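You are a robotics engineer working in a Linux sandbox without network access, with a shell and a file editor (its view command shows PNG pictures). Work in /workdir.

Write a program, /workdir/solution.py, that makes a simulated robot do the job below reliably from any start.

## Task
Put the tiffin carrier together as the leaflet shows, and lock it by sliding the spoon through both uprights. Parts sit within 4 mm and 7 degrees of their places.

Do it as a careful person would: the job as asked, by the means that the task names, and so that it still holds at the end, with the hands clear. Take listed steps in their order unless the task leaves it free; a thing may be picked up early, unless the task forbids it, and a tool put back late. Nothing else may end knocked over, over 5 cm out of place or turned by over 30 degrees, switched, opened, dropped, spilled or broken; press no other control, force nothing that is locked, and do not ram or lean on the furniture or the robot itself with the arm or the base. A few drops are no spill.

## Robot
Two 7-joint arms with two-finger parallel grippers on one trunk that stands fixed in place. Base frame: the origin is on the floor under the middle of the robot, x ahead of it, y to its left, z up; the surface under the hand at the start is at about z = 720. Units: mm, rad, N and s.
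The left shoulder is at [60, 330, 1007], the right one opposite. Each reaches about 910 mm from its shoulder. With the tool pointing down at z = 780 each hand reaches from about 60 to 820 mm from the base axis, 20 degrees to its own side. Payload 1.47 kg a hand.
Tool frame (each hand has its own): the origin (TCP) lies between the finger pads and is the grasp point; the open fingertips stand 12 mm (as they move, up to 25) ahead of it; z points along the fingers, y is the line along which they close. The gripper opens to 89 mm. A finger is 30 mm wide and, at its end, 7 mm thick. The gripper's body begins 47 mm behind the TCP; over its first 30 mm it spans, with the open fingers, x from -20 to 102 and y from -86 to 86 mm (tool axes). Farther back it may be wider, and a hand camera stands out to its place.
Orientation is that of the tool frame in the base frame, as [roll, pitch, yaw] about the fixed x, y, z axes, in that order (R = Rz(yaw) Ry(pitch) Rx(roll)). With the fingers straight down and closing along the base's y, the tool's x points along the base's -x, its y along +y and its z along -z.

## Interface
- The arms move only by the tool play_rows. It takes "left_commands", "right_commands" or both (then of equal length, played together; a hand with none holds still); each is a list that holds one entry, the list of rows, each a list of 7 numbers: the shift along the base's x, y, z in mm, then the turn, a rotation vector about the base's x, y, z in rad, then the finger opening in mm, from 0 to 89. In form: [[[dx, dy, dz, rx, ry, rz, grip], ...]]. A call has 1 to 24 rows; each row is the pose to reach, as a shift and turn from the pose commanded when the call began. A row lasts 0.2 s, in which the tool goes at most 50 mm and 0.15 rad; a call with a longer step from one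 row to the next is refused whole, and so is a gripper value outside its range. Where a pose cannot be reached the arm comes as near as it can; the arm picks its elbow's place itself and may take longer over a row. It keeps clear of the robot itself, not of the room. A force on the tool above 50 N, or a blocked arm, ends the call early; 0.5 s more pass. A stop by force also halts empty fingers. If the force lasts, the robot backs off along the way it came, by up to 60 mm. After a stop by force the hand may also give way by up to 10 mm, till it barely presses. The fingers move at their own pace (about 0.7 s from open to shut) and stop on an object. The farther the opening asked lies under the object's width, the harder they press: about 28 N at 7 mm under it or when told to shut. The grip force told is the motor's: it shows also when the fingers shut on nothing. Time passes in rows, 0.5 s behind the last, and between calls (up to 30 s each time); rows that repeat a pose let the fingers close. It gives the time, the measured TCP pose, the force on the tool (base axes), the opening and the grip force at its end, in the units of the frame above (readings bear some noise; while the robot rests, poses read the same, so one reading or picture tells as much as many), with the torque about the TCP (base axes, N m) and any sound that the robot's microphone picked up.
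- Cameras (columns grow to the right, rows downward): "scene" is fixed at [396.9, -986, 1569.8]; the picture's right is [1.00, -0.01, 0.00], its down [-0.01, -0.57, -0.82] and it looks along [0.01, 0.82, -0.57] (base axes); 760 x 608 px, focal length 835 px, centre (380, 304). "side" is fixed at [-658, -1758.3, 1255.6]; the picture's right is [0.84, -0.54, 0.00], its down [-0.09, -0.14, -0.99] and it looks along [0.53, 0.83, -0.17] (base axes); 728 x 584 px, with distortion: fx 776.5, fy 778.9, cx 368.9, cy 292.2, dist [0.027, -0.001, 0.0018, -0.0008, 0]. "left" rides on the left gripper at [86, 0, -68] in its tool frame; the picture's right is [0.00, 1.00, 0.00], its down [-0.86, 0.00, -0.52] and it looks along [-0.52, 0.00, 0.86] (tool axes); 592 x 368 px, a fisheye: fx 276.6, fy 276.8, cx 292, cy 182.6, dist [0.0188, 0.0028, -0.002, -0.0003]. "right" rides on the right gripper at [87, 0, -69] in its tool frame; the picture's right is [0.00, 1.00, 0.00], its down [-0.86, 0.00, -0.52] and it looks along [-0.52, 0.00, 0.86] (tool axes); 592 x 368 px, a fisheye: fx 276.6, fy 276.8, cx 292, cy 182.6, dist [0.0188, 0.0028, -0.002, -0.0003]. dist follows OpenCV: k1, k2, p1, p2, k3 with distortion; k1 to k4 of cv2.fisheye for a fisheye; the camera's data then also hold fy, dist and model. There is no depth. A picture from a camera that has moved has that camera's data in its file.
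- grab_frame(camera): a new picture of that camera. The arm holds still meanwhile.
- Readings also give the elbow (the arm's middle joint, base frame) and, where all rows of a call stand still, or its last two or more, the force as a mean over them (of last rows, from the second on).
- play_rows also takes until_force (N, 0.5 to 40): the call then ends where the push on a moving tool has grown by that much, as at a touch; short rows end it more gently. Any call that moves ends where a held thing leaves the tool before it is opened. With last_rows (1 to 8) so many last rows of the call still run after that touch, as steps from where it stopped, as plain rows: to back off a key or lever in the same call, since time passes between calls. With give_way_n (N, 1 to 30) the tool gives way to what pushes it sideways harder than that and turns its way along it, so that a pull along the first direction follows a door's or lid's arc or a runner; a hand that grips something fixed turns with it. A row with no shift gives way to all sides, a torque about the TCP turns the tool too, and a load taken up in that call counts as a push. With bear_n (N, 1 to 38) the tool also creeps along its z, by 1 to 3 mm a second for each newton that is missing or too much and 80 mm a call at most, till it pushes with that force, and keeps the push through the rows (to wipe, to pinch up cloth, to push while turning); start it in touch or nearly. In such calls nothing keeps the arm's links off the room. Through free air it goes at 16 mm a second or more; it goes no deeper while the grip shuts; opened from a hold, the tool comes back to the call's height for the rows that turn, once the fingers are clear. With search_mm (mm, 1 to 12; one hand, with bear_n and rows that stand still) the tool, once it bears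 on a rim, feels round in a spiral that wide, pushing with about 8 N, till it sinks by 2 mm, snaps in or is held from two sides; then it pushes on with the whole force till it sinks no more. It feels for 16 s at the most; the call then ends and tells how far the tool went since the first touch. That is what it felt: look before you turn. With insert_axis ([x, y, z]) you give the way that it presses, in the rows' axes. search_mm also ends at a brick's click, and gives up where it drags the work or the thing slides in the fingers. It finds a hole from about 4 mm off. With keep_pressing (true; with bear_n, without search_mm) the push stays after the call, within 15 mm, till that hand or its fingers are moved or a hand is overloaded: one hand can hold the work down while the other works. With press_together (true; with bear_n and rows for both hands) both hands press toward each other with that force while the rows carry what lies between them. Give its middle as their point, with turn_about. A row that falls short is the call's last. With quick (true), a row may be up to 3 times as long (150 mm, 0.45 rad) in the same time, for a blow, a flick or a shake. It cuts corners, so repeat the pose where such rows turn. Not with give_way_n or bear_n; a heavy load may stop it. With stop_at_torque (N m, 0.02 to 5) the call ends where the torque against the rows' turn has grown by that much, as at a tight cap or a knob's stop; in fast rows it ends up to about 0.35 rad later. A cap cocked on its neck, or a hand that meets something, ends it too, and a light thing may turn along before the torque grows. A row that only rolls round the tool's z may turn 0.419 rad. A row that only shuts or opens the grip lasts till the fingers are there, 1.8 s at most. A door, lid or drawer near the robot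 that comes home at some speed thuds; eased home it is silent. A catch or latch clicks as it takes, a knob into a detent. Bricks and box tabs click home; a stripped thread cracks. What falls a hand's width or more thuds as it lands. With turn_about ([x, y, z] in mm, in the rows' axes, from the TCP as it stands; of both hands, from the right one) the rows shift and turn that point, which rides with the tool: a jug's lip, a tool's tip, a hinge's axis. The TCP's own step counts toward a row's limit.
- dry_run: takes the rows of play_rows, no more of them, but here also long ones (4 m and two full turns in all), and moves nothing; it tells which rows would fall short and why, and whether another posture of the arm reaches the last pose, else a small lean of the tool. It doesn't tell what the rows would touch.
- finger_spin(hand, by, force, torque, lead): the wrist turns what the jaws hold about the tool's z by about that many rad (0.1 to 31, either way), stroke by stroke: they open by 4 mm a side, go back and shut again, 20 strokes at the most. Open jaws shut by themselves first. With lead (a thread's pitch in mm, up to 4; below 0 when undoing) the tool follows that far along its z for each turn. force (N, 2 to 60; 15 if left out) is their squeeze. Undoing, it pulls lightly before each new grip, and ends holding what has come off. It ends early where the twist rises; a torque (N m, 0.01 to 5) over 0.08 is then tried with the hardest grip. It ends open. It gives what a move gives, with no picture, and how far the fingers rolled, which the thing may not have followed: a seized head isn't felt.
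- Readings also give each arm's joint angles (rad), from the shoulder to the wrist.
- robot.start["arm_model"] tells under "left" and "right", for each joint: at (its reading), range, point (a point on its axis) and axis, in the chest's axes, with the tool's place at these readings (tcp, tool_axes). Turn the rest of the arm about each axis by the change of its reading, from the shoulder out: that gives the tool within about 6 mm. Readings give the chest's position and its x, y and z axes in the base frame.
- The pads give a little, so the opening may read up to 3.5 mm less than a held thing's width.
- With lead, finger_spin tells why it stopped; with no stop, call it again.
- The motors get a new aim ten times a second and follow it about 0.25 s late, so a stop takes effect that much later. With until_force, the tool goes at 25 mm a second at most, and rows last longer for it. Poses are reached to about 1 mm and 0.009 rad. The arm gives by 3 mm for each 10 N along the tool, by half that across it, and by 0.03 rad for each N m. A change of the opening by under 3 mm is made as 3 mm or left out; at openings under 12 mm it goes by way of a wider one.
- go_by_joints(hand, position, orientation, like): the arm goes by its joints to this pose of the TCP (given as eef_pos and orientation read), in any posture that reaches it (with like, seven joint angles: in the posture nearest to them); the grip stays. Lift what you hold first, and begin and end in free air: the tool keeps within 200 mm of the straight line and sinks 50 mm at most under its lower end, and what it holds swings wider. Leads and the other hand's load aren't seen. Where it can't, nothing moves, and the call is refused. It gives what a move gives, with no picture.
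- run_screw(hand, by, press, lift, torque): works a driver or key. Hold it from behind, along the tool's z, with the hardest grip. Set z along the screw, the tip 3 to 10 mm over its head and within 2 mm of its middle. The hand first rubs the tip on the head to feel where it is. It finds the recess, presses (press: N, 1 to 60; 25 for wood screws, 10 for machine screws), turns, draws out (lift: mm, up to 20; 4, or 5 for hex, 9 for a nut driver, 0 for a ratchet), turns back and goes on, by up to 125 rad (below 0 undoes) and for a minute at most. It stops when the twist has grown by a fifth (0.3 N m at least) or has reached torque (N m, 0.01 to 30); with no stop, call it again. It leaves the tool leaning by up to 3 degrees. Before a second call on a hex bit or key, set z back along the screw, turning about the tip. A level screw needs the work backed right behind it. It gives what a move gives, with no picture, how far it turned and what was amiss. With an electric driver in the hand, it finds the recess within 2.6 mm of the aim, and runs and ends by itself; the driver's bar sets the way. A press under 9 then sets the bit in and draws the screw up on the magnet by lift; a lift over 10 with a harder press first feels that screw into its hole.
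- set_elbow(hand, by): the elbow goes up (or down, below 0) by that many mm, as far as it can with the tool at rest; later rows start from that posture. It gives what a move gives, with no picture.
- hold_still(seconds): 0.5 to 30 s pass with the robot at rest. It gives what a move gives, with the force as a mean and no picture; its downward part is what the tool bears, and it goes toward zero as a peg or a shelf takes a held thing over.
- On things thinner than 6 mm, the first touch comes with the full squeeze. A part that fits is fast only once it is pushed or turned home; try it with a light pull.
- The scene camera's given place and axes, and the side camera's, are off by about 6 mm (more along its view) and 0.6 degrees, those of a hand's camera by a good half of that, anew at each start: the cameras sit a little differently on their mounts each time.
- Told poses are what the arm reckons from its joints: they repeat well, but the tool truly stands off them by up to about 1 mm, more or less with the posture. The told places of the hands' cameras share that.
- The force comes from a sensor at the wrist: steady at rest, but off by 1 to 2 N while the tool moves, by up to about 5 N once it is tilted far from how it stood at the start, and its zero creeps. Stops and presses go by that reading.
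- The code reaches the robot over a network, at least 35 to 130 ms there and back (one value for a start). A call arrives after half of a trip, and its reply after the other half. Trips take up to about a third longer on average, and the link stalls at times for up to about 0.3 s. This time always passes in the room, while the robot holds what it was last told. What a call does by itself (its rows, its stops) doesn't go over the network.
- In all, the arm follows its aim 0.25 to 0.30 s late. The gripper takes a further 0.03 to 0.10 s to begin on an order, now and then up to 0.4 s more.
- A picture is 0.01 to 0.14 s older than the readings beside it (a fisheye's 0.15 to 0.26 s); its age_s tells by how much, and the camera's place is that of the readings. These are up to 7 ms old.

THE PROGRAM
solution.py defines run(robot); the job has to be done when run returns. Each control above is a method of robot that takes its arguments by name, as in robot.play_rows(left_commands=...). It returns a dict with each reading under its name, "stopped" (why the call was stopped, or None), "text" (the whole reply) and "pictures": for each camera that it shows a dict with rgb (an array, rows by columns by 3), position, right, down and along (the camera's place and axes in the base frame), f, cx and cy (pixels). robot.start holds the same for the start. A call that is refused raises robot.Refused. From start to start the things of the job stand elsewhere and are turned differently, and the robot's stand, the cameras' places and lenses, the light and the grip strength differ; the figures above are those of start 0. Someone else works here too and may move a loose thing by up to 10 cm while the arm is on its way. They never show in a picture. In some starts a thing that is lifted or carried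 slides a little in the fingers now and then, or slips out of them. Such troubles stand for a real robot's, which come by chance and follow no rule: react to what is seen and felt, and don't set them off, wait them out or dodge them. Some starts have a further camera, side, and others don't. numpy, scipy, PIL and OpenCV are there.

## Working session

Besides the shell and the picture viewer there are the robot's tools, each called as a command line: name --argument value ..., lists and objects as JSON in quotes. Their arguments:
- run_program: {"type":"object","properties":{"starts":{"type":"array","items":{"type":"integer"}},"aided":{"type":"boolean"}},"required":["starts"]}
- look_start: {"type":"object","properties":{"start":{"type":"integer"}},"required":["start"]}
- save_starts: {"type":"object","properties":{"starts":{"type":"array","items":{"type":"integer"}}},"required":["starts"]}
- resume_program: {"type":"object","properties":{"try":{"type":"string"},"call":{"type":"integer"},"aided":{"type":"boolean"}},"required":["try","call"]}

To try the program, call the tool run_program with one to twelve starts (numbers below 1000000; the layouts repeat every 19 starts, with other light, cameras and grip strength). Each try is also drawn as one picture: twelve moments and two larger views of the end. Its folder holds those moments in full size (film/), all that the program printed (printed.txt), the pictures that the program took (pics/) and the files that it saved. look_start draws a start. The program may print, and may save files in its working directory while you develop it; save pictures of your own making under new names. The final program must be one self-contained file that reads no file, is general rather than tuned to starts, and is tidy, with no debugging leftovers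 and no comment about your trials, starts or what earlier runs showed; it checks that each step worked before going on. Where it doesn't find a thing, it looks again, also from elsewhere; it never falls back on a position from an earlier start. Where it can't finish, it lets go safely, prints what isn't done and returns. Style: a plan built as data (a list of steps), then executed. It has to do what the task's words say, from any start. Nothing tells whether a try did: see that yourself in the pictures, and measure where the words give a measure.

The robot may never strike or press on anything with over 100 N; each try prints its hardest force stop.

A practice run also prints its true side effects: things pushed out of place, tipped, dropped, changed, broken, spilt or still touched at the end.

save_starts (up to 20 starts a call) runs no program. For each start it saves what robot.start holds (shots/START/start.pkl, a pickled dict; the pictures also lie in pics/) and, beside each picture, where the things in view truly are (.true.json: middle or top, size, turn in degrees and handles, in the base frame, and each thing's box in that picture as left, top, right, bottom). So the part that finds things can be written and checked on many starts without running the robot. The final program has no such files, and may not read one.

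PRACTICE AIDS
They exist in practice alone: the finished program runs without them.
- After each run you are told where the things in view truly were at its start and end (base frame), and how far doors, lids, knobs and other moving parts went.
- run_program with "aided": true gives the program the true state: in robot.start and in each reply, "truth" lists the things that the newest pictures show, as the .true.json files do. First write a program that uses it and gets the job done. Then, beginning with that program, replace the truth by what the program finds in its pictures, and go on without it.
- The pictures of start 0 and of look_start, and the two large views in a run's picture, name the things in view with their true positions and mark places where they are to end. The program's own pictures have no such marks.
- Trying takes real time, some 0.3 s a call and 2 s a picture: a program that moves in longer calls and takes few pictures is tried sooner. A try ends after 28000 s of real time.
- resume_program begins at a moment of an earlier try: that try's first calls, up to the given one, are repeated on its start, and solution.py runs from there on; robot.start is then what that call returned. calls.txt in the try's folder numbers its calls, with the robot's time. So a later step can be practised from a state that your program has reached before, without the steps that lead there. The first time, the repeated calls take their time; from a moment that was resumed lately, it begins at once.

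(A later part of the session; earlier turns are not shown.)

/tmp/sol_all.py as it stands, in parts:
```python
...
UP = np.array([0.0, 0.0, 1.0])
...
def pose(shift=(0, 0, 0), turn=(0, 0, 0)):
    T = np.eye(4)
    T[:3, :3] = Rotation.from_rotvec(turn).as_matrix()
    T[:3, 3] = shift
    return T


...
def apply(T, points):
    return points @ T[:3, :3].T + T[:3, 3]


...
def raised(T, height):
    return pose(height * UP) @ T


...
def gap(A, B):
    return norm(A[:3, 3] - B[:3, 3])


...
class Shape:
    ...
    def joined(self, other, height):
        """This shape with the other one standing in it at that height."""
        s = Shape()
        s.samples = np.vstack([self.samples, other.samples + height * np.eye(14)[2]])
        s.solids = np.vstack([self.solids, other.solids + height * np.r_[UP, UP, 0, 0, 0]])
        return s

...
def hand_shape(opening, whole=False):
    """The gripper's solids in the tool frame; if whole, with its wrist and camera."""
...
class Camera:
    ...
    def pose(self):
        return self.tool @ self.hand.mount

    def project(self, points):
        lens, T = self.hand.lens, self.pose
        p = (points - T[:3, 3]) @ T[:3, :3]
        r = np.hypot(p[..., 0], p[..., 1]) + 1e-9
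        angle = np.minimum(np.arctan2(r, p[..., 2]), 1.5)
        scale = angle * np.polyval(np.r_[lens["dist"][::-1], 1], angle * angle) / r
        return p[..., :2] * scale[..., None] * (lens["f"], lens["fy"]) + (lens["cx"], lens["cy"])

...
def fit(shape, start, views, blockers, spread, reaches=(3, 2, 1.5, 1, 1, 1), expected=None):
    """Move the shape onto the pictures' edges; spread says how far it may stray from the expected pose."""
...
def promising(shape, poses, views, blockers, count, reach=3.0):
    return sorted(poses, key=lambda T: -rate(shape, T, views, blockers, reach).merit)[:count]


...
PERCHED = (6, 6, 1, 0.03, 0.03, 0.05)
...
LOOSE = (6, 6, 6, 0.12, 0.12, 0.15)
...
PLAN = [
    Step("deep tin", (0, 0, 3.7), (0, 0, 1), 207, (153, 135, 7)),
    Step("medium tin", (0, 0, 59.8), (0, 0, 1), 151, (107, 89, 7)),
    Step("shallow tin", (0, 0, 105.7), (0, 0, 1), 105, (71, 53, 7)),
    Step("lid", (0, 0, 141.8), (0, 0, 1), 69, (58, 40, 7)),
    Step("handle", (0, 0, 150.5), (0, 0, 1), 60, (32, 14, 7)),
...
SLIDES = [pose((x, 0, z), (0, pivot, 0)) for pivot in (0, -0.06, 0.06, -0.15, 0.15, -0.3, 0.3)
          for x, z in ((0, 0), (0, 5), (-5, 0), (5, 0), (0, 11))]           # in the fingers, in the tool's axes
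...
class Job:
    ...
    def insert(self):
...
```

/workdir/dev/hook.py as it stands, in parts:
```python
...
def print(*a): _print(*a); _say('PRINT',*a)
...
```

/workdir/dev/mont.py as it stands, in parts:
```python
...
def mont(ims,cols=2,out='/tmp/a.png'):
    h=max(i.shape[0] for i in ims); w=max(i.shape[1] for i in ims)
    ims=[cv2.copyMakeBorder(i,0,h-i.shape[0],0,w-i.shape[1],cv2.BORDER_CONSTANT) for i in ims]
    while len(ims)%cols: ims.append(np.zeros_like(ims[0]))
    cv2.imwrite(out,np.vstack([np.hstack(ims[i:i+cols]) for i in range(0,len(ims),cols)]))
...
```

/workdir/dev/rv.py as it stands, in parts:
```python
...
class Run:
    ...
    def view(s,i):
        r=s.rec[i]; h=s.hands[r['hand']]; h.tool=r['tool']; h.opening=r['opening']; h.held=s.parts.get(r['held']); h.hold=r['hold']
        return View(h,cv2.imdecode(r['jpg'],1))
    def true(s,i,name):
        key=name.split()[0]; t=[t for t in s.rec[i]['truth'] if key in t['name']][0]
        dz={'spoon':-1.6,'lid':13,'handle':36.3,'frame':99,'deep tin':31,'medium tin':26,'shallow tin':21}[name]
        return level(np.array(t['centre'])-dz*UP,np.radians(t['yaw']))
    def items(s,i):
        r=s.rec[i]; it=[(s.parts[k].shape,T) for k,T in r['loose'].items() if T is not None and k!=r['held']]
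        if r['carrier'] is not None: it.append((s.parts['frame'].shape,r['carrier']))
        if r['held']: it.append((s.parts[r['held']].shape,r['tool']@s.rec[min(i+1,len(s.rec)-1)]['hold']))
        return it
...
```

View /tmp/a.png

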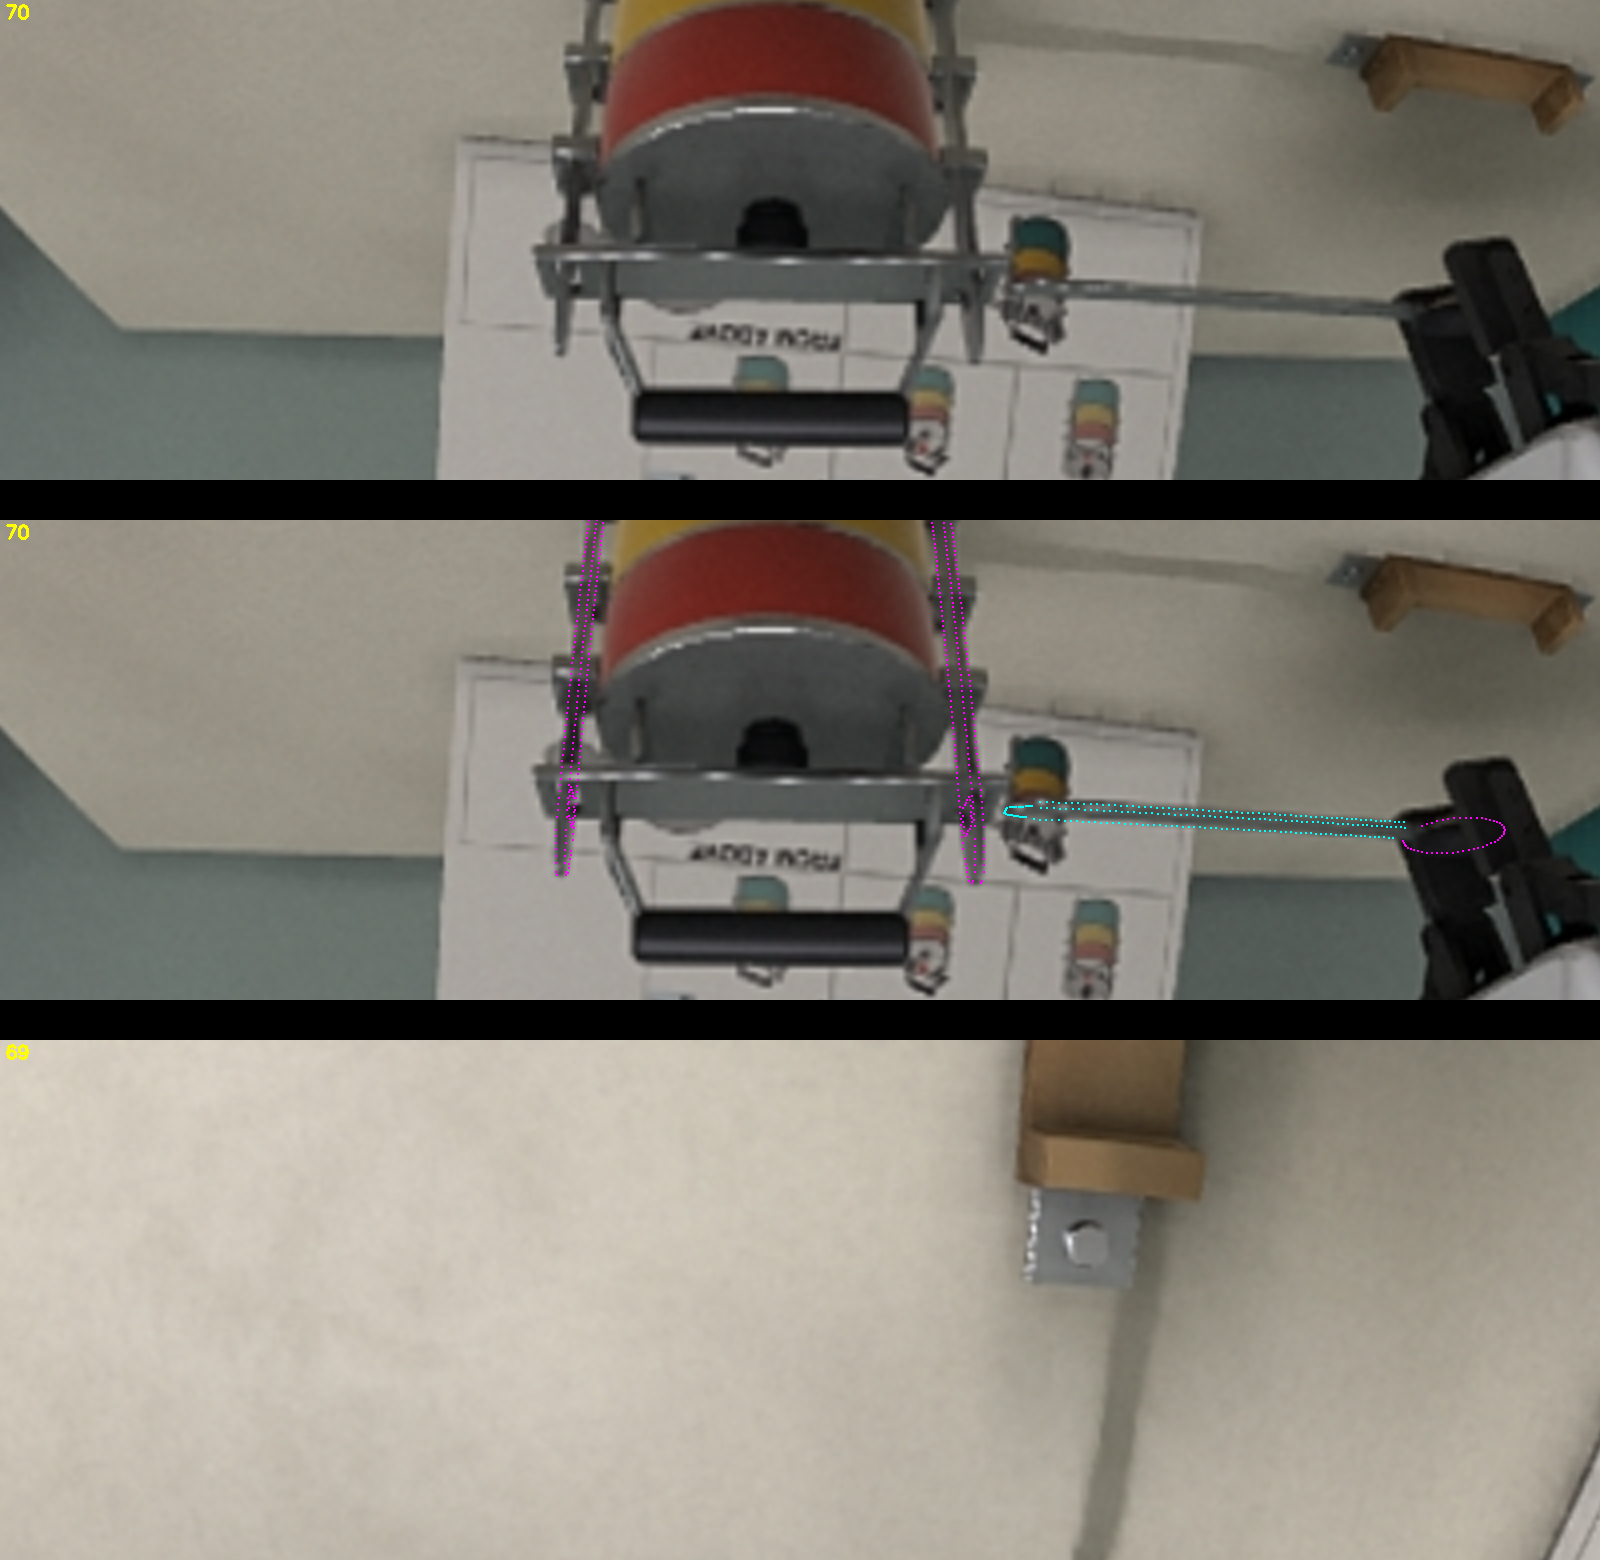

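```bash
cd /workdir && cat > dev/t_two.py <<'EOF'
import sys; sys.path.insert(0,'/workdir/dev')
from rv import *
def full_carrier(parts):
    s=parts['frame'].shape
    for st in PLAN[:-1]: s=s.joined(parts[st.part].shape,st.home[2])
    return s
REFS={'perched':PERCHED,'shift':(3,3,3,.001,.001,.001),'none':None}
tot={k:[] for k in REFS}
for n in sys.argv[1:]:
    R=Run('012_start'+n); C=full_carrier(R.parts); sp=R.parts['spoon']; raw=None; print('== run',n)
    for i,r in enumerate(R.rec[:-1]):
        prev=R.rec[i-1]
        if prev['held']!='spoon' or r['held'] or r['hand']==prev['hand'] : continue
        car=r['carrier']
        if gap(r['tool'],raised(car,310))>200: continue
        if raw is None or gap(raw,r['tool'])>0 and np.abs(r['tool']-last).max()>1e-6 and i!=iraw+2:
            raw=r['tool']; iraw=i; last=r['tool']; v=R.view(i); ref={}
            for k,s in REFS.items():
                ref[k]=raw if s is None else car@inv(fit(C,car,[v],lambda v:v.own,s).pose)@raw
            continue
        last=r['tool']
        own=R.view(i-1); hand=R.hands[prev['hand']]; T0=prev['tool']@prev['hold']; side=R.view(i); side.own.append((hand_shape(prev['opening'],True),prev['tool']))
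        t=[t for t in prev['truth'] if 'spoon' in t['name']][0]; Tt=R.true(i-1,'spoon'); tip_t=apply(Tt,np.array([-94,0,0.]))-94*np.sin(np.radians(t['tilt']))*UP
        out=''
        for k in REFS:
            side.tool=ref[k]; side.own[0]=(side.own[0][0],ref[k]); bl=lambda v:v.own+[(C,car)]
            g=promising(sp.shape,[prev['tool']@s@prev['hold'] for s in SLIDES],[own,side],bl,3)
            f=max((fit(sp.shape,T,[own,side],bl,LOOSE,(5,3,2,1.5,1,1)) for T in g),key=lambda f:f.merit)
            tip=apply(f.pose,np.array([-94,0,0.])); e=(tip-tip_t)@Tt[:3,:3]; c=(f.pose[:3,3]-Tt[:3,3])@Tt[:3,:3]
            out+=' | %s %.2f tip %s c %s p%.1f'%(k[0],f.merit,np.round(e,1),np.round(c[1:],1),np.degrees(f.pose[2,0])); tot[k].append(np.r_[e,c])
        print(i,'true tipz %.1f tilt %d'%(tip_t[2]-720,t['tilt']),t['foot_top_z'],out)
for k in tot: print(k,'mean',np.mean(tot[k],0),'sd',np.std(tot[k],0))
EOF
python dev/t_two.py 47 32 45 30 36 41 29 63 | cut -c1-230
```

```text
== run 47
68 true tipz 171.3 tilt 2 [888.0, 899.0]  | p 0.75 tip [ 0.6 -1.8  0.5] c [-0.3  0.3] p1.9 | s 0.75 tip [ 0.6 -1.6  0.3] c [-0.2  0.2] p2.0 | n 0.74 tip [ 0.4 -1.5  0.1] c [-0.2  0.1] p2.0
70 true tipz 172.3 tilt 2 [888.0, 900.0]  | p 0.77 tip [-1.7  1.5  1.7] c [0.7 0.2] p1.1 | s 0.77 tip [-1.9  1.5  1.6] c [0.7 0.1] p1.1 | n 0.77 tip [-2.   1.5  1.4] c [ 0.7 -0. ] p1.1
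75 true tipz 172.3 tilt 2 [888.0, 901.0]  | p 0.70 tip [-2.6  1.  -0.5] c [ 0.2 -1.1] p1.6 | s 0.71 tip [-2.4  0.9 -0.4] c [ 0.2 -1. ] p1.6 | n 0.73 tip [-2.   0.9 -0.3] c [ 0.2 -0.8] p1.7
77 true tipz 177.0 tilt 1 [892.0, 901.0]  | p 0.70 tip [-1.9  0.6 -1.2] c [ 0.1 -1.4] p0.9 | s 0.70 tip [-1.8  0.6 -1.1] c [ 0.1 -1.4] p0.9 | n 0.70 tip [-2.   0.5 -1. ] c [ 0.  -1.4] p0.8
79 true tipz 176.0 tilt 1 [892.0, 900.0]  | p 0.66 tip [-2.5  1.1  0.1] c [ 0.4 -0.9] p0.4 | s 0.66 tip [-2.5  1.1  0.2] c [ 0.4 -0.8] p0.4 | n 0.66 tip [-2.6  1.   0.4] c [ 0.4 -0.7] p0.3
81 true tipz 177.0 tilt 1 [893.0, 901.0]  | p 0.61 tip [-1.1  0.4  0.6] c [ 0.2 -0.3] p0.4 | s 0.62 tip [-0.9  0.4  0.5] c [ 0.2 -0.3] p0.5 | n 0.63 tip [-1.   0.4  0.6] c [ 0.2 -0.3] p0.4
83 true tipz 176.0 tilt 1 [892.0, 900.0]  | p 0.65 tip [-1.8 -0.3  0.4] c [-0.1 -0.4] p0.5 | s 0.66 tip [-1.7 -0.2  0.4] c [-0.1 -0.4] p0.5 | n 0.66 tip [-1.8 -0.2  0.5] c [-0.1 -0.4] p0.5
85 true tipz 176.0 tilt 1 [892.0, 900.0]  | p 0.66 tip [-1.9  1.1  1.5] c [0.3 0.1] p0.2 | s 0.65 tip [-1.8  1.1  1.4] c [0.3 0.1] p0.2 | n 0.66 tip [-1.7  1.   1.4] c [0.2 0.2] p0.2
== run 32
71 true tipz 175.0 tilt 1 [890.0, 899.0]  | p 0.60 tip [1.1 0.3 2.7] c [0.7 1.3] p0.1 | s 0.70 tip [ 0.3  0.5 -0.1] c [ 0.6 -0.3] p0.8 | n 0.69 tip [ 0.2  0.4 -1.2] c [ 0.6 -0.9] p1.2
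73 true tipz 174.0 tilt 1 [890.0, 899.0]  | p 0.65 tip [1.6 0.8 3. ] c [0.5 2.5] p0.7 | s 0.72 tip [-0.   0.7  0.9] c [0.3 0.8] p1.0 | n 0.69 tip [-0.3  0.7 -0.3] c [0.2 0.2] p1.3
78 true tipz 175.0 tilt 1 [890.0, 899.0]  | p 0.65 tip [-1.3  0.9 -1.9] c [ 0.  -2.2] p0.8 | s 0.71 tip [ 0.6  0.7 -1.4] c [ 0.  -1.2] p1.1 | n 0.73 tip [ 1.   0.7 -0.7] c [ 0.1 -0.7] p1.0
80 true tipz 179.6 tilt 0 [895.0, 901.0]  | p 0.64 tip [-1.9  0.6 -2. ] c [ 0.2 -1.7] p0.2 | s 0.70 tip [ 0.   0.4 -1.4] c [ 0.3 -0.6] p0.5 | n 0.72 tip [ 0.4  0.5 -0.8] c [ 0.4 -0.2] p0.4
82 true tipz 179.6 tilt 0 [895.0, 901.0]  | p 0.61 tip [-2.2 -0.  -1.9] c [-0.2 -1.8] p0.1 | s 0.66 tip [-0.4 -0.2 -1.4] c [-0.2 -0.8] p0.4 | n 0.69 tip [ 0.3 -0.2 -0.7] c [-0.2 -0.2] p0.3
84 true tipz 178.0 tilt 1 [895.0, 902.0]  | p 0.59 tip [-1.7  0.9  1. ] c [ 0.1 -0.7] p-0.0 | s 0.59 tip [-0.7  0.8  0.8] c [ 0.1 -0.4] p0.3 | n 0.60 tip [0.1 0.3 1.5] c [-0.   0.2] p0.2
86 true tipz 177.0 tilt 1 [894.0, 901.0]  | p 0.59 tip [-2.9  1.2  1.8] c [ 0.4 -0.1] p-0.2 | s 0.60 tip [-1.9  1.1  1.5] c [0.4 0.1] p0.1 | n 0.60 tip [-1.4  1.3  1.9] c [0.5 0.4] p0.1
88 true tipz 176.0 tilt 1 [893.0, 900.0]  | p 0.56 tip [-2.3  0.6  3.2] c [0.2 0.6] p-0.6 | s 0.55 tip [-2.9  0.8  2.9] c [0.3 0.3] p-0.6 | n 0.56 tip [-2.4  0.8  3.4] c [0.3 0.6] p-0.7
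== run 45
71 true tipz 178.0 tilt 1 [894.0, 903.0]  | p 0.81 tip [0.9 0.2 1.6] c [ 0.6 -1. ] p-0.6 | s 0.81 tip [0.4 0.2 1.4] c [ 0.6 -1.4] p-0.7 | n 0.81 tip [0.7 0.1 2.2] c [ 0.6 -0.9] p-0.9
73 true tipz 173.7 tilt 3 [893.0, 901.0]  | p 0.83 tip [-0.  -0.5  3.4] c [ 0.  -1.1] p0.2 | s 0.82 tip [-0.5 -0.5  3.2] c [ 0.  -1.5] p0.2 | n 0.82 tip [-0.3 -0.6  4.1] c [-0.  -0.9] p-0.1
75 true tipz 174.7 tilt 3 [894.0, 902.0]  | p 0.80 tip [0.4 1.9 3.9] c [ 0.8 -1.2] p-0.1 | s 0.80 tip [-0.1  1.9  3.5] c [ 0.8 -1.6] p-0.1 | n 0.79 tip [0.3 1.8 4.9] c [ 0.7 -0.8] p-0.5
77 true tipz 174.7 tilt 3 [894.0, 902.0]  | p 0.70 tip [0.4 0.5 3.7] c [-0.3 -1.5] p-0.2 | s 0.69 tip [0.3 0.5 3.6] c [-0.3 -1.6] p-0.1 | n 0.69 tip [0.5 0.3 5.2] c [-0.4 -0.8] p-0.6
79 true tipz 176.3 tilt 2 [894.0, 901.0]  | p 0.68 tip [0.9 0.7 1.4] c [ 0.2 -1.6] p0.2 | s 0.68 tip [0.9 0.7 1.4] c [ 0.2 -1.6] p0.2 | n 0.68 tip [0.7 0.6 3. ] c [ 0.1 -1. ] p-0.4
81 true tipz 175.3 tilt 2 [894.0, 901.0]  | p 0.67 tip [ 1.1 -0.1  1.2] c [-0.5 -1.1] p0.6 | s 0.65 tip [ 0.9 -0.2  1.3] c [-0.5 -1.1] p0.5 | n 0.65 tip [ 1.1 -0.5  2.6] c [-0.6 -0.4] p0.2
== run 30
68 true tipz 174.0 tilt 1 [890.0, 899.0]  | p 0.73 tip [-0.2 -1.1 -0.2] c [-0.6 -0.3] p1.0 | s 0.75 tip [-0.6 -1.2 -0.3] c [-0.7 -0.5] p0.9 | n 0.83 tip [ 0.6 -1.1  0.1] c [-0.6  0.2] p1.0
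70 true tipz 175.0 tilt 1 [890.0, 899.0]  | p 0.72 tip [-0.9 -0.3 -1.2] c [-0.8 -1.3] p1.0 | s 0.75 tip [-0.6 -0.3 -1. ] c [-0.8 -1. ] p1.0 | n 0.80 tip [ 0.1 -0.3  0.2] c [-0.7 -0.2] p0.8
72 true tipz 176.0 tilt 1 [892.0, 899.0]  | p 0.70 tip [-0.2  0.5 -0.9] c [-0.1 -1. ] p0.9 | s 0.72 tip [-0.3  0.5 -0.4] c [-0.1 -0.8] p0.7 | n 0.76 tip [-0.1  0.4  0.9] c [-0.  -0.1] p0.4
74 true tipz 176.0 tilt 1 [893.0, 900.0]  | p 0.70 tip [-1.2 -1.5  1.8] c [-1.5 -0. ] p-0.1 | s 0.70 tip [-0.9 -1.6  1.8] c [-1.5  0.1] p-0.1 | n 0.73 tip [ 0.3 -1.   2.4] c [-1.3  0.8] p0.0
76 true tipz 177.0 tilt 1 [893.0, 900.0]  | p 0.67 tip [-0.7 -0.4  1.3] c [-0.5 -0.5] p-0.1 | s 0.67 tip [-0.5 -0.5  1.2] c [-0.5 -0.4] p-0.0 | n 0.72 tip [0.2 0.1 1.9] c [-0.2  0.2] p-0.1
78 true tipz 176.0 tilt 1 [893.0, 900.0]  | p 0.68 tip [-0.3 -0.9  1.7] c [-0.8  0.1] p0.0 | s 0.68 tip [-0.1 -1.   1.6] c [-0.9  0.2] p0.1 | n 0.72 tip [ 0.5 -0.5  2.5] c [-0.6  0.8] p-0.0
== run 36
71 true tipz 171.3 tilt 2 [887.0, 899.0]  | p 0.80 tip [ 0.2 -0.2 -0.2] c [0.3 0. ] p2.1 | s 0.81 tip [ 0.3 -0.3 -0.5] c [ 0.3 -0.1] p2.2 | n 0.83 tip [ 0.3 -0.2  0.2] c [0.3 0.3] p2.1
73 true tipz 176.0 tilt 1 [892.0, 899.0]  | p 0.79 tip [ 0.1 -1.1  0.5] c [-0.3 -0.7] p0.3 | s 0.80 tip [ 0.3 -1.1  0.6] c [-0.3 -0.6] p0.3 | n 0.82 tip [ 0.5 -1.1  1.1] c [-0.3 -0.2] p0.2
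75 true tipz 176.0 tilt 1 [892.0, 900.0]  | p 0.78 tip [-0.3 -1.   0.6] c [-0.  -0.4] p0.4 | s 0.79 tip [-0.1 -1.   0.7] c [-0.  -0.3] p0.4 | n 0.82 tip [ 0.2 -1.   1.1] c [-0.   0.1] p0.4
77 true tipz 176.6 tilt 0 [892.0, 899.0]  | p 0.72 tip [ 1.  -0.5  0.8] c [-0.4  0.8] p0.0 | s 0.72 tip [ 1.1 -0.4  0.7] c [-0.4  0.8] p0.1 | n 0.74 tip [ 1.4 -0.3  1.1] c [-0.3  1.1] p-0.0
79 true tipz 175.0 tilt 1 [891.0, 899.0]  | p 0.73 tip [-0.  -0.6  2.7] c [-0.6  0.9] p-0.1 | s 0.73 tip [ 0.  -0.6  2.7] c [-0.6  0.9] p-0.1 | n 0.74 tip [ 0.3 -0.4  2.9] c [-0.6  1.1] p-0.1
81 true tipz 175.0 tilt 1 [891.0, 899.0]  | p 0.69 tip [0.5 0.6 1.8] c [0.2 0.8] p0.4 | s 0.69 tip [0.6 0.6 1.6] c [0.2 0.8] p0.5 | n 0.70 tip [0.2 0.8 2.7] c [0.3 1.1] p0.0
== run 41
71 true tipz 175.0 tilt 1 [890.0, 899.0]  | p 0.56 tip [-0.5  0.1 -3.3] c [ 0.2 -2.1] p1.7 | s 0.61 tip [ 0.8  0.2 -2. ] c [ 0.2 -0.9] p1.7 | n 0.58 tip [1.1 0.3 1.2] c [0.2 0.7] p0.7
73 true tipz 176.0 tilt 1 [892.0, 899.0]  | p 0.54 tip [-2.2  0.5 -0.4] c [ 0.5 -1.7] p0.2 | s 0.63 tip [-1.1  0.6  0.5] c [ 0.5 -0.8] p0.2 | n 0.64 tip [0.4 0.7 2.7] c [0.5 0.8] p-0.1
75 true tipz 177.0 tilt 1 [893.0, 900.0]  | p 0.56 tip [-2.2  1.7 -0.9] c [ 0.5 -2.5] p0.1 | s 0.65 tip [-0.6  1.6  0.1] c [ 0.4 -1.3] p0.1 | n 0.64 tip [1.1 2.  1.8] c [0.4 0.1] p-0.0
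77 true tipz 177.0 tilt 1 [894.0, 901.0]  | p 0.60 tip [-2.4  0.1  2.9] c [ 0.2 -0.2] p-0.9 | s 0.63 tip [-1.1  0.2  2.4] c [0.1 0.1] p-0.4 | n 0.64 tip [0.4 1.1 4.2] c [0.4 1.5] p-0.6
79 true tipz 178.6 tilt 0 [893.0, 900.0]  | p 0.62 tip [-1.2 -0.3 -0.6] c [-0.6 -0.8] p-0.1 | s 0.66 tip [-0.1  0.  -1.4] c [-0.5 -0.8] p0.4 | n 0.64 tip [1.2 0.4 0.5] c [-0.4  0.6] p0.1
81 true tipz 177.0 tilt 1 [893.0, 900.0]  | p 0.52 tip [-1.9 -3.1  1.4] c [-0.9 -0.5] p-0.2 | s 0.56 tip [-0.5 -2.   0.2] c [-0.4 -0.5] p0.5 | n 0.60 tip [ 0.8 -0.3  1.7] c [0.2 0.8] p0.4
== run 29
71 true tipz 176.6 tilt 0 [891.0, 898.0]  | p 0.68 tip [1.  0.7 0.4] c [-0.2  0.7] p0.2 | s 0.70 tip [ 1.3  0.4 -1. ] c [-0.3  0.2] p0.7 | n 0.70 tip [ 1.4  0.4 -1.1] c [-0.3  0.2] p0.8
73 true tipz 175.0 tilt 1 [891.0, 898.0]  | p 0.68 tip [ 1.4 -0.7  1.3] c [-0.   0.5] p0.5 | s 0.69 tip [ 1.2 -0.8  0.9] c [-0.1  0.2] p0.6 | n 0.69 tip [ 1.2 -0.8  0.8] c [-0.1  0.2] p0.6
75 true tipz 175.0 tilt 1 [892.0, 898.0]  | p 0.64 tip [ 1.5 -0.8  1.8] c [-0.2  0.8] p0.4 | s 0.65 tip [ 1.3 -0.9  1.4] c [-0.2  0.5] p0.5 | n 0.65 tip [ 1.3 -0.9  1.4] c [-0.2  0.5] p0.5
77 true tipz 175.0 tilt 1 [892.0, 898.0]  | p 0.60 tip [1.2 0.2 0.8] c [0.7 0.1] p0.5 | s 0.60 tip [1.1 0.2 0.8] c [ 0.7 -0. ] p0.5 | n 0.60 tip [1.  0.1 0.7] c [ 0.7 -0.1] p0.5
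79 true tipz 175.0 tilt 1 [892.0, 899.0]  | p 0.60 tip [ 0.5 -0.9  1.2] c [0.  0.4] p0.5 | s 0.60 tip [ 0.4 -1.   1.4] c [-0.   0.3] p0.4 | n 0.60 tip [ 0.4 -0.9  1.3] c [0.  0.3] p0.4
81 true tipz 176.0 tilt 1 [892.0, 899.0]  | p 0.57 tip [-0.1 -0.4  0.6] c [ 0.3 -0.3] p0.5 | s 0.57 tip [-0.2 -0.3  0.7] c [ 0.4 -0.3] p0.4 | n 0.56 tip [-0.2 -0.5  0.7] c [ 0.3 -0.4] p0.4
== run 63
98 true tipz 175.0 tilt 1 [890.0, 899.0]  | p 0.73 tip [ 1.2 -0.3 -0. ] c [-0.7  0.2] p1.1 | s 0.73 tip [ 0.9 -0.3 -1.8] c [-0.7 -0.8] p1.6 | n 0.68 tip [ 0.7  0.1 -3.5] c [-0.5 -1.8] p2.0
100 true tipz 176.6 tilt 0 [891.0, 898.0]  | p 0.72 tip [ 0.8 -0.5 -0.7] c [-0.2  0.4] p0.6 | s 0.70 tip [ 0.1 -0.3 -1.7] c [-0.1 -0.4] p0.8 | n 0.65 tip [ 0.2  0.1 -3.5] c [ 0.1 -1.3] p1.4
102 true tipz 176.6 tilt 0 [892.0, 898.0]  | p 0.71 tip [ 1.  -0.6 -0.4] c [-0.3  0.5] p0.5 | s 0.69 tip [ 0.3 -0.3 -0.9] c [-0.2 -0.1] p0.5 | n 0.61 tip [ 0.2 -0.1 -2.9] c [-0.2 -1.2] p1.0
104 true tipz 176.0 tilt 1 [892.0, 900.0]  | p 0.70 tip [1.7 0.9 2. ] c [0.5 0.4] p0.0 | s 0.70 tip [1.4 1.  2.2] c [0.6 0.4] p-0.1 | n 0.68 tip [1.3 1.2 0.4] c [ 0.7 -0.5] p0.4
106 true tipz 176.6 tilt 0 [892.0, 899.0]  | p 0.66 tip [ 1.2 -0.   1.6] c [-0.5  1.4] p-0.1 | s 0.66 tip [1.  0.1 1.7] c [-0.5  1.3] p-0.2 | n 0.63 tip [ 0.8  0.7 -0. ] c [-0.2  0.4] p0.3
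108 true tipz 176.6 tilt 0 [891.0, 899.0]  | p 0.67 tip [1.2 0.3 0.7] c [0.1 0.8] p0.1 | s 0.67 tip [0.9 0.3 1.1] c [0.1 0.8] p-0.2 | n 0.67 tip [ 0.5  1.1 -0.3] c [ 0.5 -0. ] p0.2
perched mean [-0.35  0.04  0.79 -0.36 -0.03 -0.32] sd [1.36 0.91 1.54 1.36 0.47 1.01]
shift mean [-0.18  0.06  0.63 -0.19 -0.02 -0.34] sd [1.06 0.85 1.38 1.06 0.46 0.72]
none mean [ 0.12  0.19  0.99  0.1   0.03 -0.05] sd [1.02 0.78 1.82 1.02 0.42 0.71]
```

```bash
cd /workdir && python - <<'EOF'
import sys; sys.path.insert(0,'dev')
from rv import *
for n in ('47','32','45','36'):
  R=Run('012_start'+n); print(n)
  for i,r in enumerate(R.rec[:-2]):
    if r['held']!='spoon': continue
    t=[t for t in r['truth'] if 'spoon' in t['name']][0]; nxt=[q for q in R.rec[i+1:] if q['held']=='spoon']
    a=r['tool']@r['hold']; b=r['tool']@(nxt[0] if nxt else r)['hold']; f=t['foot_top_z']
    print(i,'toolpitch %.2f'%np.degrees(np.arcsin(r['tool'][2,0])),'roll %.2f'%np.degrees(r['tool'][2,1]),'z %.1f'%r['tool'][2,3],'before p %.2f tip %.1f'%(np.degrees(a[2,0]),a[2,3]-94*a[2,0]-720),'after p %.2f tip %.1f'%(np.degrees(b[2,0]),b[2,3]-94*b[2,0]-720),'true p %.1f tilt %d'%(np.degrees((f[1]-f[0]-6.3)/187),t['tilt']),'tip %.1f'%(f[0]+4.7-720), 'w',r['opening'])
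EOF
```

```text
47
63 toolpitch -8.48 roll 0.02 z 776.3 before p -0.00 tip 50.2 after p -0.26 tip 51.1 true p -0.1 tilt 0 tip 49.7 w 27.5
64 toolpitch -8.19 roll -0.37 z 999.9 before p 0.02 tip 273.8 after p 0.02 tip 273.8 true p 0.8 tilt 1 tip 271.7 w 27.5
65 toolpitch -8.19 roll -0.32 z 1000.2 before p 0.02 tip 274.1 after p 0.02 tip 274.1 true p 0.8 tilt 1 tip 271.7 w 27.5
67 toolpitch -8.19 roll -0.20 z 903.2 before p 0.02 tip 177.1 after p 0.65 tip 174.7 true p 1.4 tilt 2 tip 172.7 w 27.5
69 toolpitch -8.71 roll 1.51 z 903.8 before p 0.13 tip 176.8 after p 0.68 tip 175.0 true p 1.7 tilt 2 tip 172.7 w 27.5
71 toolpitch -9.22 roll 0.99 z 999.3 before p 0.16 tip 272.0 after p 0.16 tip 272.0 true p 1.1 tilt 2 tip 269.7 w 27.5
72 toolpitch -9.28 roll 0.99 z 1000.3 before p 0.10 tip 273.2 after p 0.10 tip 273.2 true p 1.1 tilt 2 tip 270.7 w 27.5
74 toolpitch -9.28 roll 0.71 z 904.2 before p 0.10 tip 177.1 after p 1.59 tip 171.8 true p 2.1 tilt 2 tip 172.7 w 27.5
76 toolpitch -10.83 roll -0.31 z 905.0 before p 0.03 tip 177.4 after p 0.66 tip 176.0 true p 0.8 tilt 1 tip 176.7 w 27.5
78 toolpitch -11.29 roll -0.20 z 904.5 before p 0.20 tip 176.9 after p 0.47 tip 176.0 true p 0.5 tilt 1 tip 176.7 w 27.5
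80 toolpitch -11.69 roll 0.31 z 905.0 before p 0.08 tip 177.7 after p 0.13 tip 177.8 true p 0.5 tilt 1 tip 177.7 w 27.5
82 toolpitch -11.69 roll 0.37 z 904.3 before p 0.13 tip 177.1 after p 0.45 tip 176.5 true p 0.5 tilt 1 tip 176.7 w 27.5
84 toolpitch -12.09 roll 1.15 z 904.4 before p 0.06 tip 177.8 after p 0.06 tip 177.8 true p 0.5 tilt 1 tip 176.7 w 27.5
32
66 toolpitch -8.42 roll 0.03 z 776.4 before p -0.00 tip 50.3 after p -0.42 tip 51.8 true p -0.1 tilt 0 tip 50.7 w 26.4
67 toolpitch -8.02 roll 0.09 z 999.8 before p -0.02 tip 274.0 after p -0.02 tip 274.0 true p 0.5 tilt 1 tip 271.7 w 26.4
68 toolpitch -7.91 roll 0.09 z 999.4 before p 0.09 tip 273.2 after p 0.09 tip 273.2 true p 0.5 tilt 1 tip 271.7 w 26.4
70 toolpitch -7.91 roll -0.03 z 903.0 before p 0.09 tip 176.8 after p -0.02 tip 177.6 true p 0.8 tilt 1 tip 174.7 w 26.4
72 toolpitch -7.91 roll 0.77 z 903.5 before p -0.02 tip 178.0 after p 0.49 tip 177.1 true p 0.8 tilt 1 tip 174.7 w 26.4
74 toolpitch -8.42 roll 1.28 z 1000.2 before p -0.03 tip 275.3 after p -0.03 tip 275.3 true p 0.5 tilt 1 tip 272.7 w 26.4
75 toolpitch -8.42 roll 1.28 z 999.9 before p -0.03 tip 275.0 after p -0.03 tip 275.0 true p 0.5 tilt 1 tip 271.7 w 26.4
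77 toolpitch -8.42 roll 1.00 z 903.0 before p -0.03 tip 178.1 after p 0.83 tip 173.1 true p 0.8 tilt 1 tip 174.7 w 26.4
79 toolpitch -9.34 roll -0.37 z 905.6 before p -0.10 tip 178.5 after p 0.14 tip 177.7 true p -0.1 tilt 0 tip 179.7 w 26.4
81 toolpitch -9.40 roll -0.37 z 905.6 before p 0.09 tip 177.9 after p 0.12 tip 177.6 true p -0.1 tilt 0 tip 179.7 w 26.4
83 toolpitch -9.40 roll -0.37 z 906.0 before p 0.12 tip 178.0 after p -0.08 tip 179.1 true p 0.2 tilt 1 tip 179.7 w 26.4
85 toolpitch -9.40 roll -0.37 z 905.4 before p -0.08 tip 178.5 after p -0.03 tip 178.6 true p 0.2 tilt 1 tip 178.7 w 26.4
87 toolpitch -9.57 roll 1.39 z 904.5 before p -0.18 tip 178.1 after p -1.10 tip 181.6 true p 0.2 tilt 1 tip 177.7 w 26.4
93 toolpitch -6.42 roll 4.07 z 900.2 before p 2.03 tip 168.0 after p 2.03 tip 168.0 true p -0.1 tilt 0 tip 175.7 w 26.4
45
66 toolpitch 0.11 roll 0.03 z 775.3 before p 0.11 tip 50.6 after p -0.31 tip 51.7 true p -0.1 tilt 0 tip 50.7 w 26.5
67 toolpitch 0.40 roll 0.09 z 1000.3 before p -0.02 tip 275.8 after p 1.68 tip 269.4 true p 0.5 tilt 1 tip 274.7 w 26.5
68 toolpitch 0.40 roll -0.03 z 999.9 before p 1.68 tip 269.0 after p 1.68 tip 269.0 true p 0.5 tilt 1 tip 273.7 w 26.5
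70 toolpitch -1.20 roll -1.29 z 903.4 before p 0.07 tip 177.3 after p -0.79 tip 179.9 true p 0.8 tilt 1 tip 178.7 w 26.5
72 toolpitch -0.29 roll -3.13 z 903.6 before p 0.12 tip 177.4 after p 0.12 tip 177.3 true p 0.5 tilt 3 tip 177.7 w 26.5
74 toolpitch -0.74 roll -3.58 z 904.0 before p -0.34 tip 179.1 after p -0.13 tip 178.6 true p 0.5 tilt 3 tip 178.7 w 26.5
76 toolpitch -0.69 roll -3.13 z 904.0 before p -0.07 tip 178.4 after p -0.16 tip 178.4 true p 0.5 tilt 3 tip 178.7 w 26.5
78 toolpitch -0.80 roll -2.61 z 903.8 before p -0.27 tip 178.5 after p -0.02 tip 178.0 true p 0.2 tilt 2 tip 178.7 w 26.5
80 toolpitch -0.80 roll -2.61 z 903.2 before p -0.02 tip 177.4 after p -0.02 tip 177.4 true p 0.2 tilt 2 tip 178.7 w 26.5
36
66 toolpitch -8.59 roll -0.09 z 776.6 before p -0.00 tip 50.3 after p -0.31 tip 51.4 true p -0.1 tilt 0 tip 50.7 w 27.5
67 toolpitch -8.31 roll 0.26 z 1000.1 before p -0.02 tip 274.1 after p -0.02 tip 274.1 true p 0.5 tilt 1 tip 271.7 w 27.5
68 toolpitch -8.31 roll 0.26 z 999.7 before p -0.02 tip 273.7 after p -0.02 tip 273.7 true p 0.5 tilt 1 tip 271.7 w 27.5
70 toolpitch -8.08 roll 0.09 z 903.7 before p 0.21 tip 177.0 after p 2.14 tip 171.1 true p 1.7 tilt 2 tip 171.7 w 27.5
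72 toolpitch -10.03 roll -0.37 z 903.9 before p 0.19 tip 177.1 after p 0.28 tip 176.5 true p 0.2 tilt 1 tip 176.7 w 27.5
74 toolpitch -10.03 roll -0.37 z 904.2 before p 0.28 tip 176.8 after p 0.42 tip 176.5 true p 0.5 tilt 1 tip 176.7 w 27.5
76 toolpitch -10.49 roll 0.09 z 903.6 before p -0.04 tip 177.3 after p -0.08 tip 177.5 true p 0.2 tilt 0 tip 176.7 w 27.5
78 toolpitch -10.49 roll -0.43 z 903.5 before p -0.08 tip 177.4 after p -0.13 tip 177.7 true p 0.5 tilt 1 tip 175.7 w 27.5
80 toolpitch -10.49 roll -0.43 z 903.7 before p -0.13 tip 177.9 after p -0.13 tip 177.9 true p 0.5 tilt 1 tip 175.7 w 27.5
```

```bash
cd /workdir
python - <<'EOF'
import sys; sys.path.insert(0,'dev')
from rv import *
ims=[]
for n,last in (('012_start34',2),('012_start43',2),('012_start37',0)):
  R=Run(n); N=len(R.rec); print(n,N)
  for i in range(N-16 if last==0 else N-8,N):
    r=R.rec[i]; print(i,r['hand'],r['tool'][:3,3],r['held'],[(t['name'][7:],t['centre'],t['yaw'],t['tilt'],t['foot_top_z']) for t in r['truth'] if 'spoon' in t['name'] or (last==0 and 'handle' in t['name'])])
EOF
```

```text
012_start34 81
73 left [302.9  20.  941.5] handle [('spoon', [530.0, 201.0, 744.0], -90.0, 0, [741.0, 747.0])]
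74 left [ 369.5  -80.  1000.1] None [('spoon', [530.0, 201.0, 744.0], -90.0, 0, [741.0, 747.0])]
75 left [ 182.7   37.3 1000.1] None [('spoon', [530.0, 201.0, 744.0], -90.0, 0, [741.0, 747.0])]
76 left [529.9 124.7 816.4] None [('spoon', [530.0, 201.0, 744.0], -90.0, 0, [741.0, 747.0])]
77 left [530.  123.7 751.1] None [('spoon', [530.0, 201.0, 744.0], -90.0, 0, [741.0, 747.0])]
78 left [530.1 124.6 776.6] spoon [('spoon', [530.0, 202.0, 769.0], -90.0, 0, [766.0, 772.0])]
79 left [ 590.2  191.7 1000.4] None [('spoon', [495.0, 139.0, 725.0], -112.0, 2, [719.0, 730.0])]
80 left [ 469.5  191.7 1000.3] None [('spoon', [495.0, 139.0, 725.0], -112.0, 2, [719.0, 730.0])]
012_start43 81
73 left [529.5 173.4 776.8] spoon [('spoon', [530.0, 252.0, 769.0], -90.0, 0, [766.0, 772.0])]
74 left [468.7 240.8 999.2] None [('spoon', [526.0, 248.0, 747.0], -87.0, 180, [744.0, 750.0])]
75 left [589.4 242.  999.7] None [('spoon', [526.0, 248.0, 747.0], -87.0, 180, [744.0, 750.0])]
76 left [530.2 168.9 816.2] None [('spoon', [526.0, 248.0, 747.0], -87.0, 180, [744.0, 750.0])]
77 left [529.6 166.9 751.5] None [('spoon', [526.0, 248.0, 747.0], -87.0, 180, [744.0, 750.0])]
78 left [530.  165.9 776.9] spoon [('spoon', [526.0, 247.0, 772.0], -87.0, 180, [769.0, 775.0])]
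79 left [ 465.7  229.3 1000.3] None [('spoon', [554.0, 223.0, 725.0], -76.0, 6, [719.0, 732.0])]
80 left [ 586.6  236.6 1000.3] None [('spoon', [554.0, 223.0, 725.0], -76.0, 6, [719.0, 732.0])]
012_start37 83
67 left [ 488.  -146.2  809.2] handle [('handle', [488.0, -146.0, 781.0], -129.0, 0, [745.0, 818.0]), ('spoon', [580.0, 251.0, 744.0], -90.0, 0, [741.0, 747.0])]
68 left [ 413.7 -108.2 1015.6] handle [('handle', [414.0, -108.0, 988.0], 172.0, 1, [951.0, 1025.0]), ('spoon', [580.0, 251.0, 744.0], -90.0, 0, [741.0, 747.0])]
69 left [386.3  58.1 999.6] None [('handle', [575.0, 117.0, 735.0], -87.0, 104, [707.0, 763.0]), ('spoon', [578.0, 235.0, 762.0], -77.0, 29, [713.0, 810.0])]
70 left [ 433.1  375.1 1000. ] None [('handle', [575.0, 117.0, 735.0], -87.0, 104, [707.0, 763.0]), ('spoon', [578.0, 235.0, 762.0], -77.0, 29, [713.0, 810.0])]
71 left [ 359.6  480.1 1060.2] None [('handle', [575.0, 117.0, 735.0], -87.0, 104, [707.0, 763.0]), ('spoon', [578.0, 235.0, 762.0], -77.0, 29, [713.0, 810.0])]
72 left [ 479.8  379.7 1059.7] None [('handle', [575.0, 117.0, 735.0], -87.0, 104, [707.0, 763.0]), ('spoon', [578.0, 235.0, 762.0], -77.0, 29, [713.0, 810.0])]
73 left [ 440.   180.  1059.8] None [('handle', [575.0, 117.0, 735.0], -87.0, 104, [707.0, 763.0]), ('spoon', [578.0, 235.0, 762.0], -77.0, 29, [713.0, 810.0])]
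74 right [ 359.4 -250.1 1060. ] None [('handle', [575.0, 117.0, 735.0], -87.0, 104, [707.0, 763.0]), ('spoon', [578.0, 235.0, 762.0], -77.0, 29, [713.0, 810.0])]
75 right [ 479.5 -150.1 1060.2] None [('handle', [575.0, 117.0, 735.0], -87.0, 104, [707.0, 763.0]), ('spoon', [578.0, 235.0, 762.0], -77.0, 29, [713.0, 810.0])]
76 right [ 439.6   50.  1060.6] None [('handle', [575.0, 117.0, 735.0], -87.0, 104, [707.0, 763.0]), ('spoon', [578.0, 235.0, 762.0], -77.0, 29, [713.0, 810.0])]
77 left [ 440.1  379.5 1059.8] None [('handle', [575.0, 117.0, 735.0], -87.0, 104, [707.0, 763.0]), ('spoon', [578.0, 235.0, 762.0], -77.0, 29, [713.0, 810.0])]
78 left [ 559.4  279.9 1059.6] None [('handle', [575.0, 117.0, 735.0], -87.0, 104, [707.0, 763.0]), ('spoon', [578.0, 235.0, 762.0], -77.0, 29, [713.0, 810.0])]
79 left [ 519.6   79.5 1060.2] None [('handle', [575.0, 117.0, 735.0], -87.0, 104, [707.0, 763.0]), ('spoon', [578.0, 235.0, 762.0], -77.0, 29, [713.0, 810.0])]
80 right [ 440.4 -349.9 1060.5] None [('handle', [575.0, 117.0, 735.0], -87.0, 104, [707.0, 763.0]), ('spoon', [578.0, 235.0, 762.0], -77.0, 29, [713.0, 810.0])]
81 right [ 560.4 -250.  1059.8] None [('handle', [575.0, 117.0, 735.0], -87.0, 104, [707.0, 763.0]), ('spoon', [578.0, 235.0, 762.0], -77.0, 29, [713.0, 810.0])]
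82 right [ 519.5  -50.  1060.5] None [('handle', [575.0, 117.0, 735.0], -87.0, 104, [707.0, 763.0]), ('spoon', [578.0, 235.0, 762.0], -77.0, 29, [713.0, 810.0])]
```

```bash
cd /workdir && python - <<'EOF'
import sys; sys.path.insert(0,'dev')
from rv import *
ims=[]
for n,ids,key in (('012_start34',(79,80),'spoon'),('012_start43',(74,75,76,77,78,79,80),'spoon'),('012_start37',(69,72,73,78,79,76),'spoon')):
  R=Run(n)
  for i in ids:
    v=R.view(i); t=[t for t in R.rec[i]['truth'] if key in t['name']][0]; c=np.array(t['centre'])+((0,-50,0) if '37' in n else 0)
    u,w=v.project(c[None])[0]; h=60 if not (n.endswith('43') and i in(76,77,78)) else 150
    if h==150: u,w=296,170
    im=cv2.getRectSubPix(v.rgb[:,:,::-1].copy(),(2*h,2*h),(float(u),float(w)))
    ims.append(lab(cv2.resize(im,(360,360),interpolation=cv2.INTER_CUBIC),n[-2:]+' '+str(i)))
mont(ims,5)
EOF
```

```text
(no output)
```

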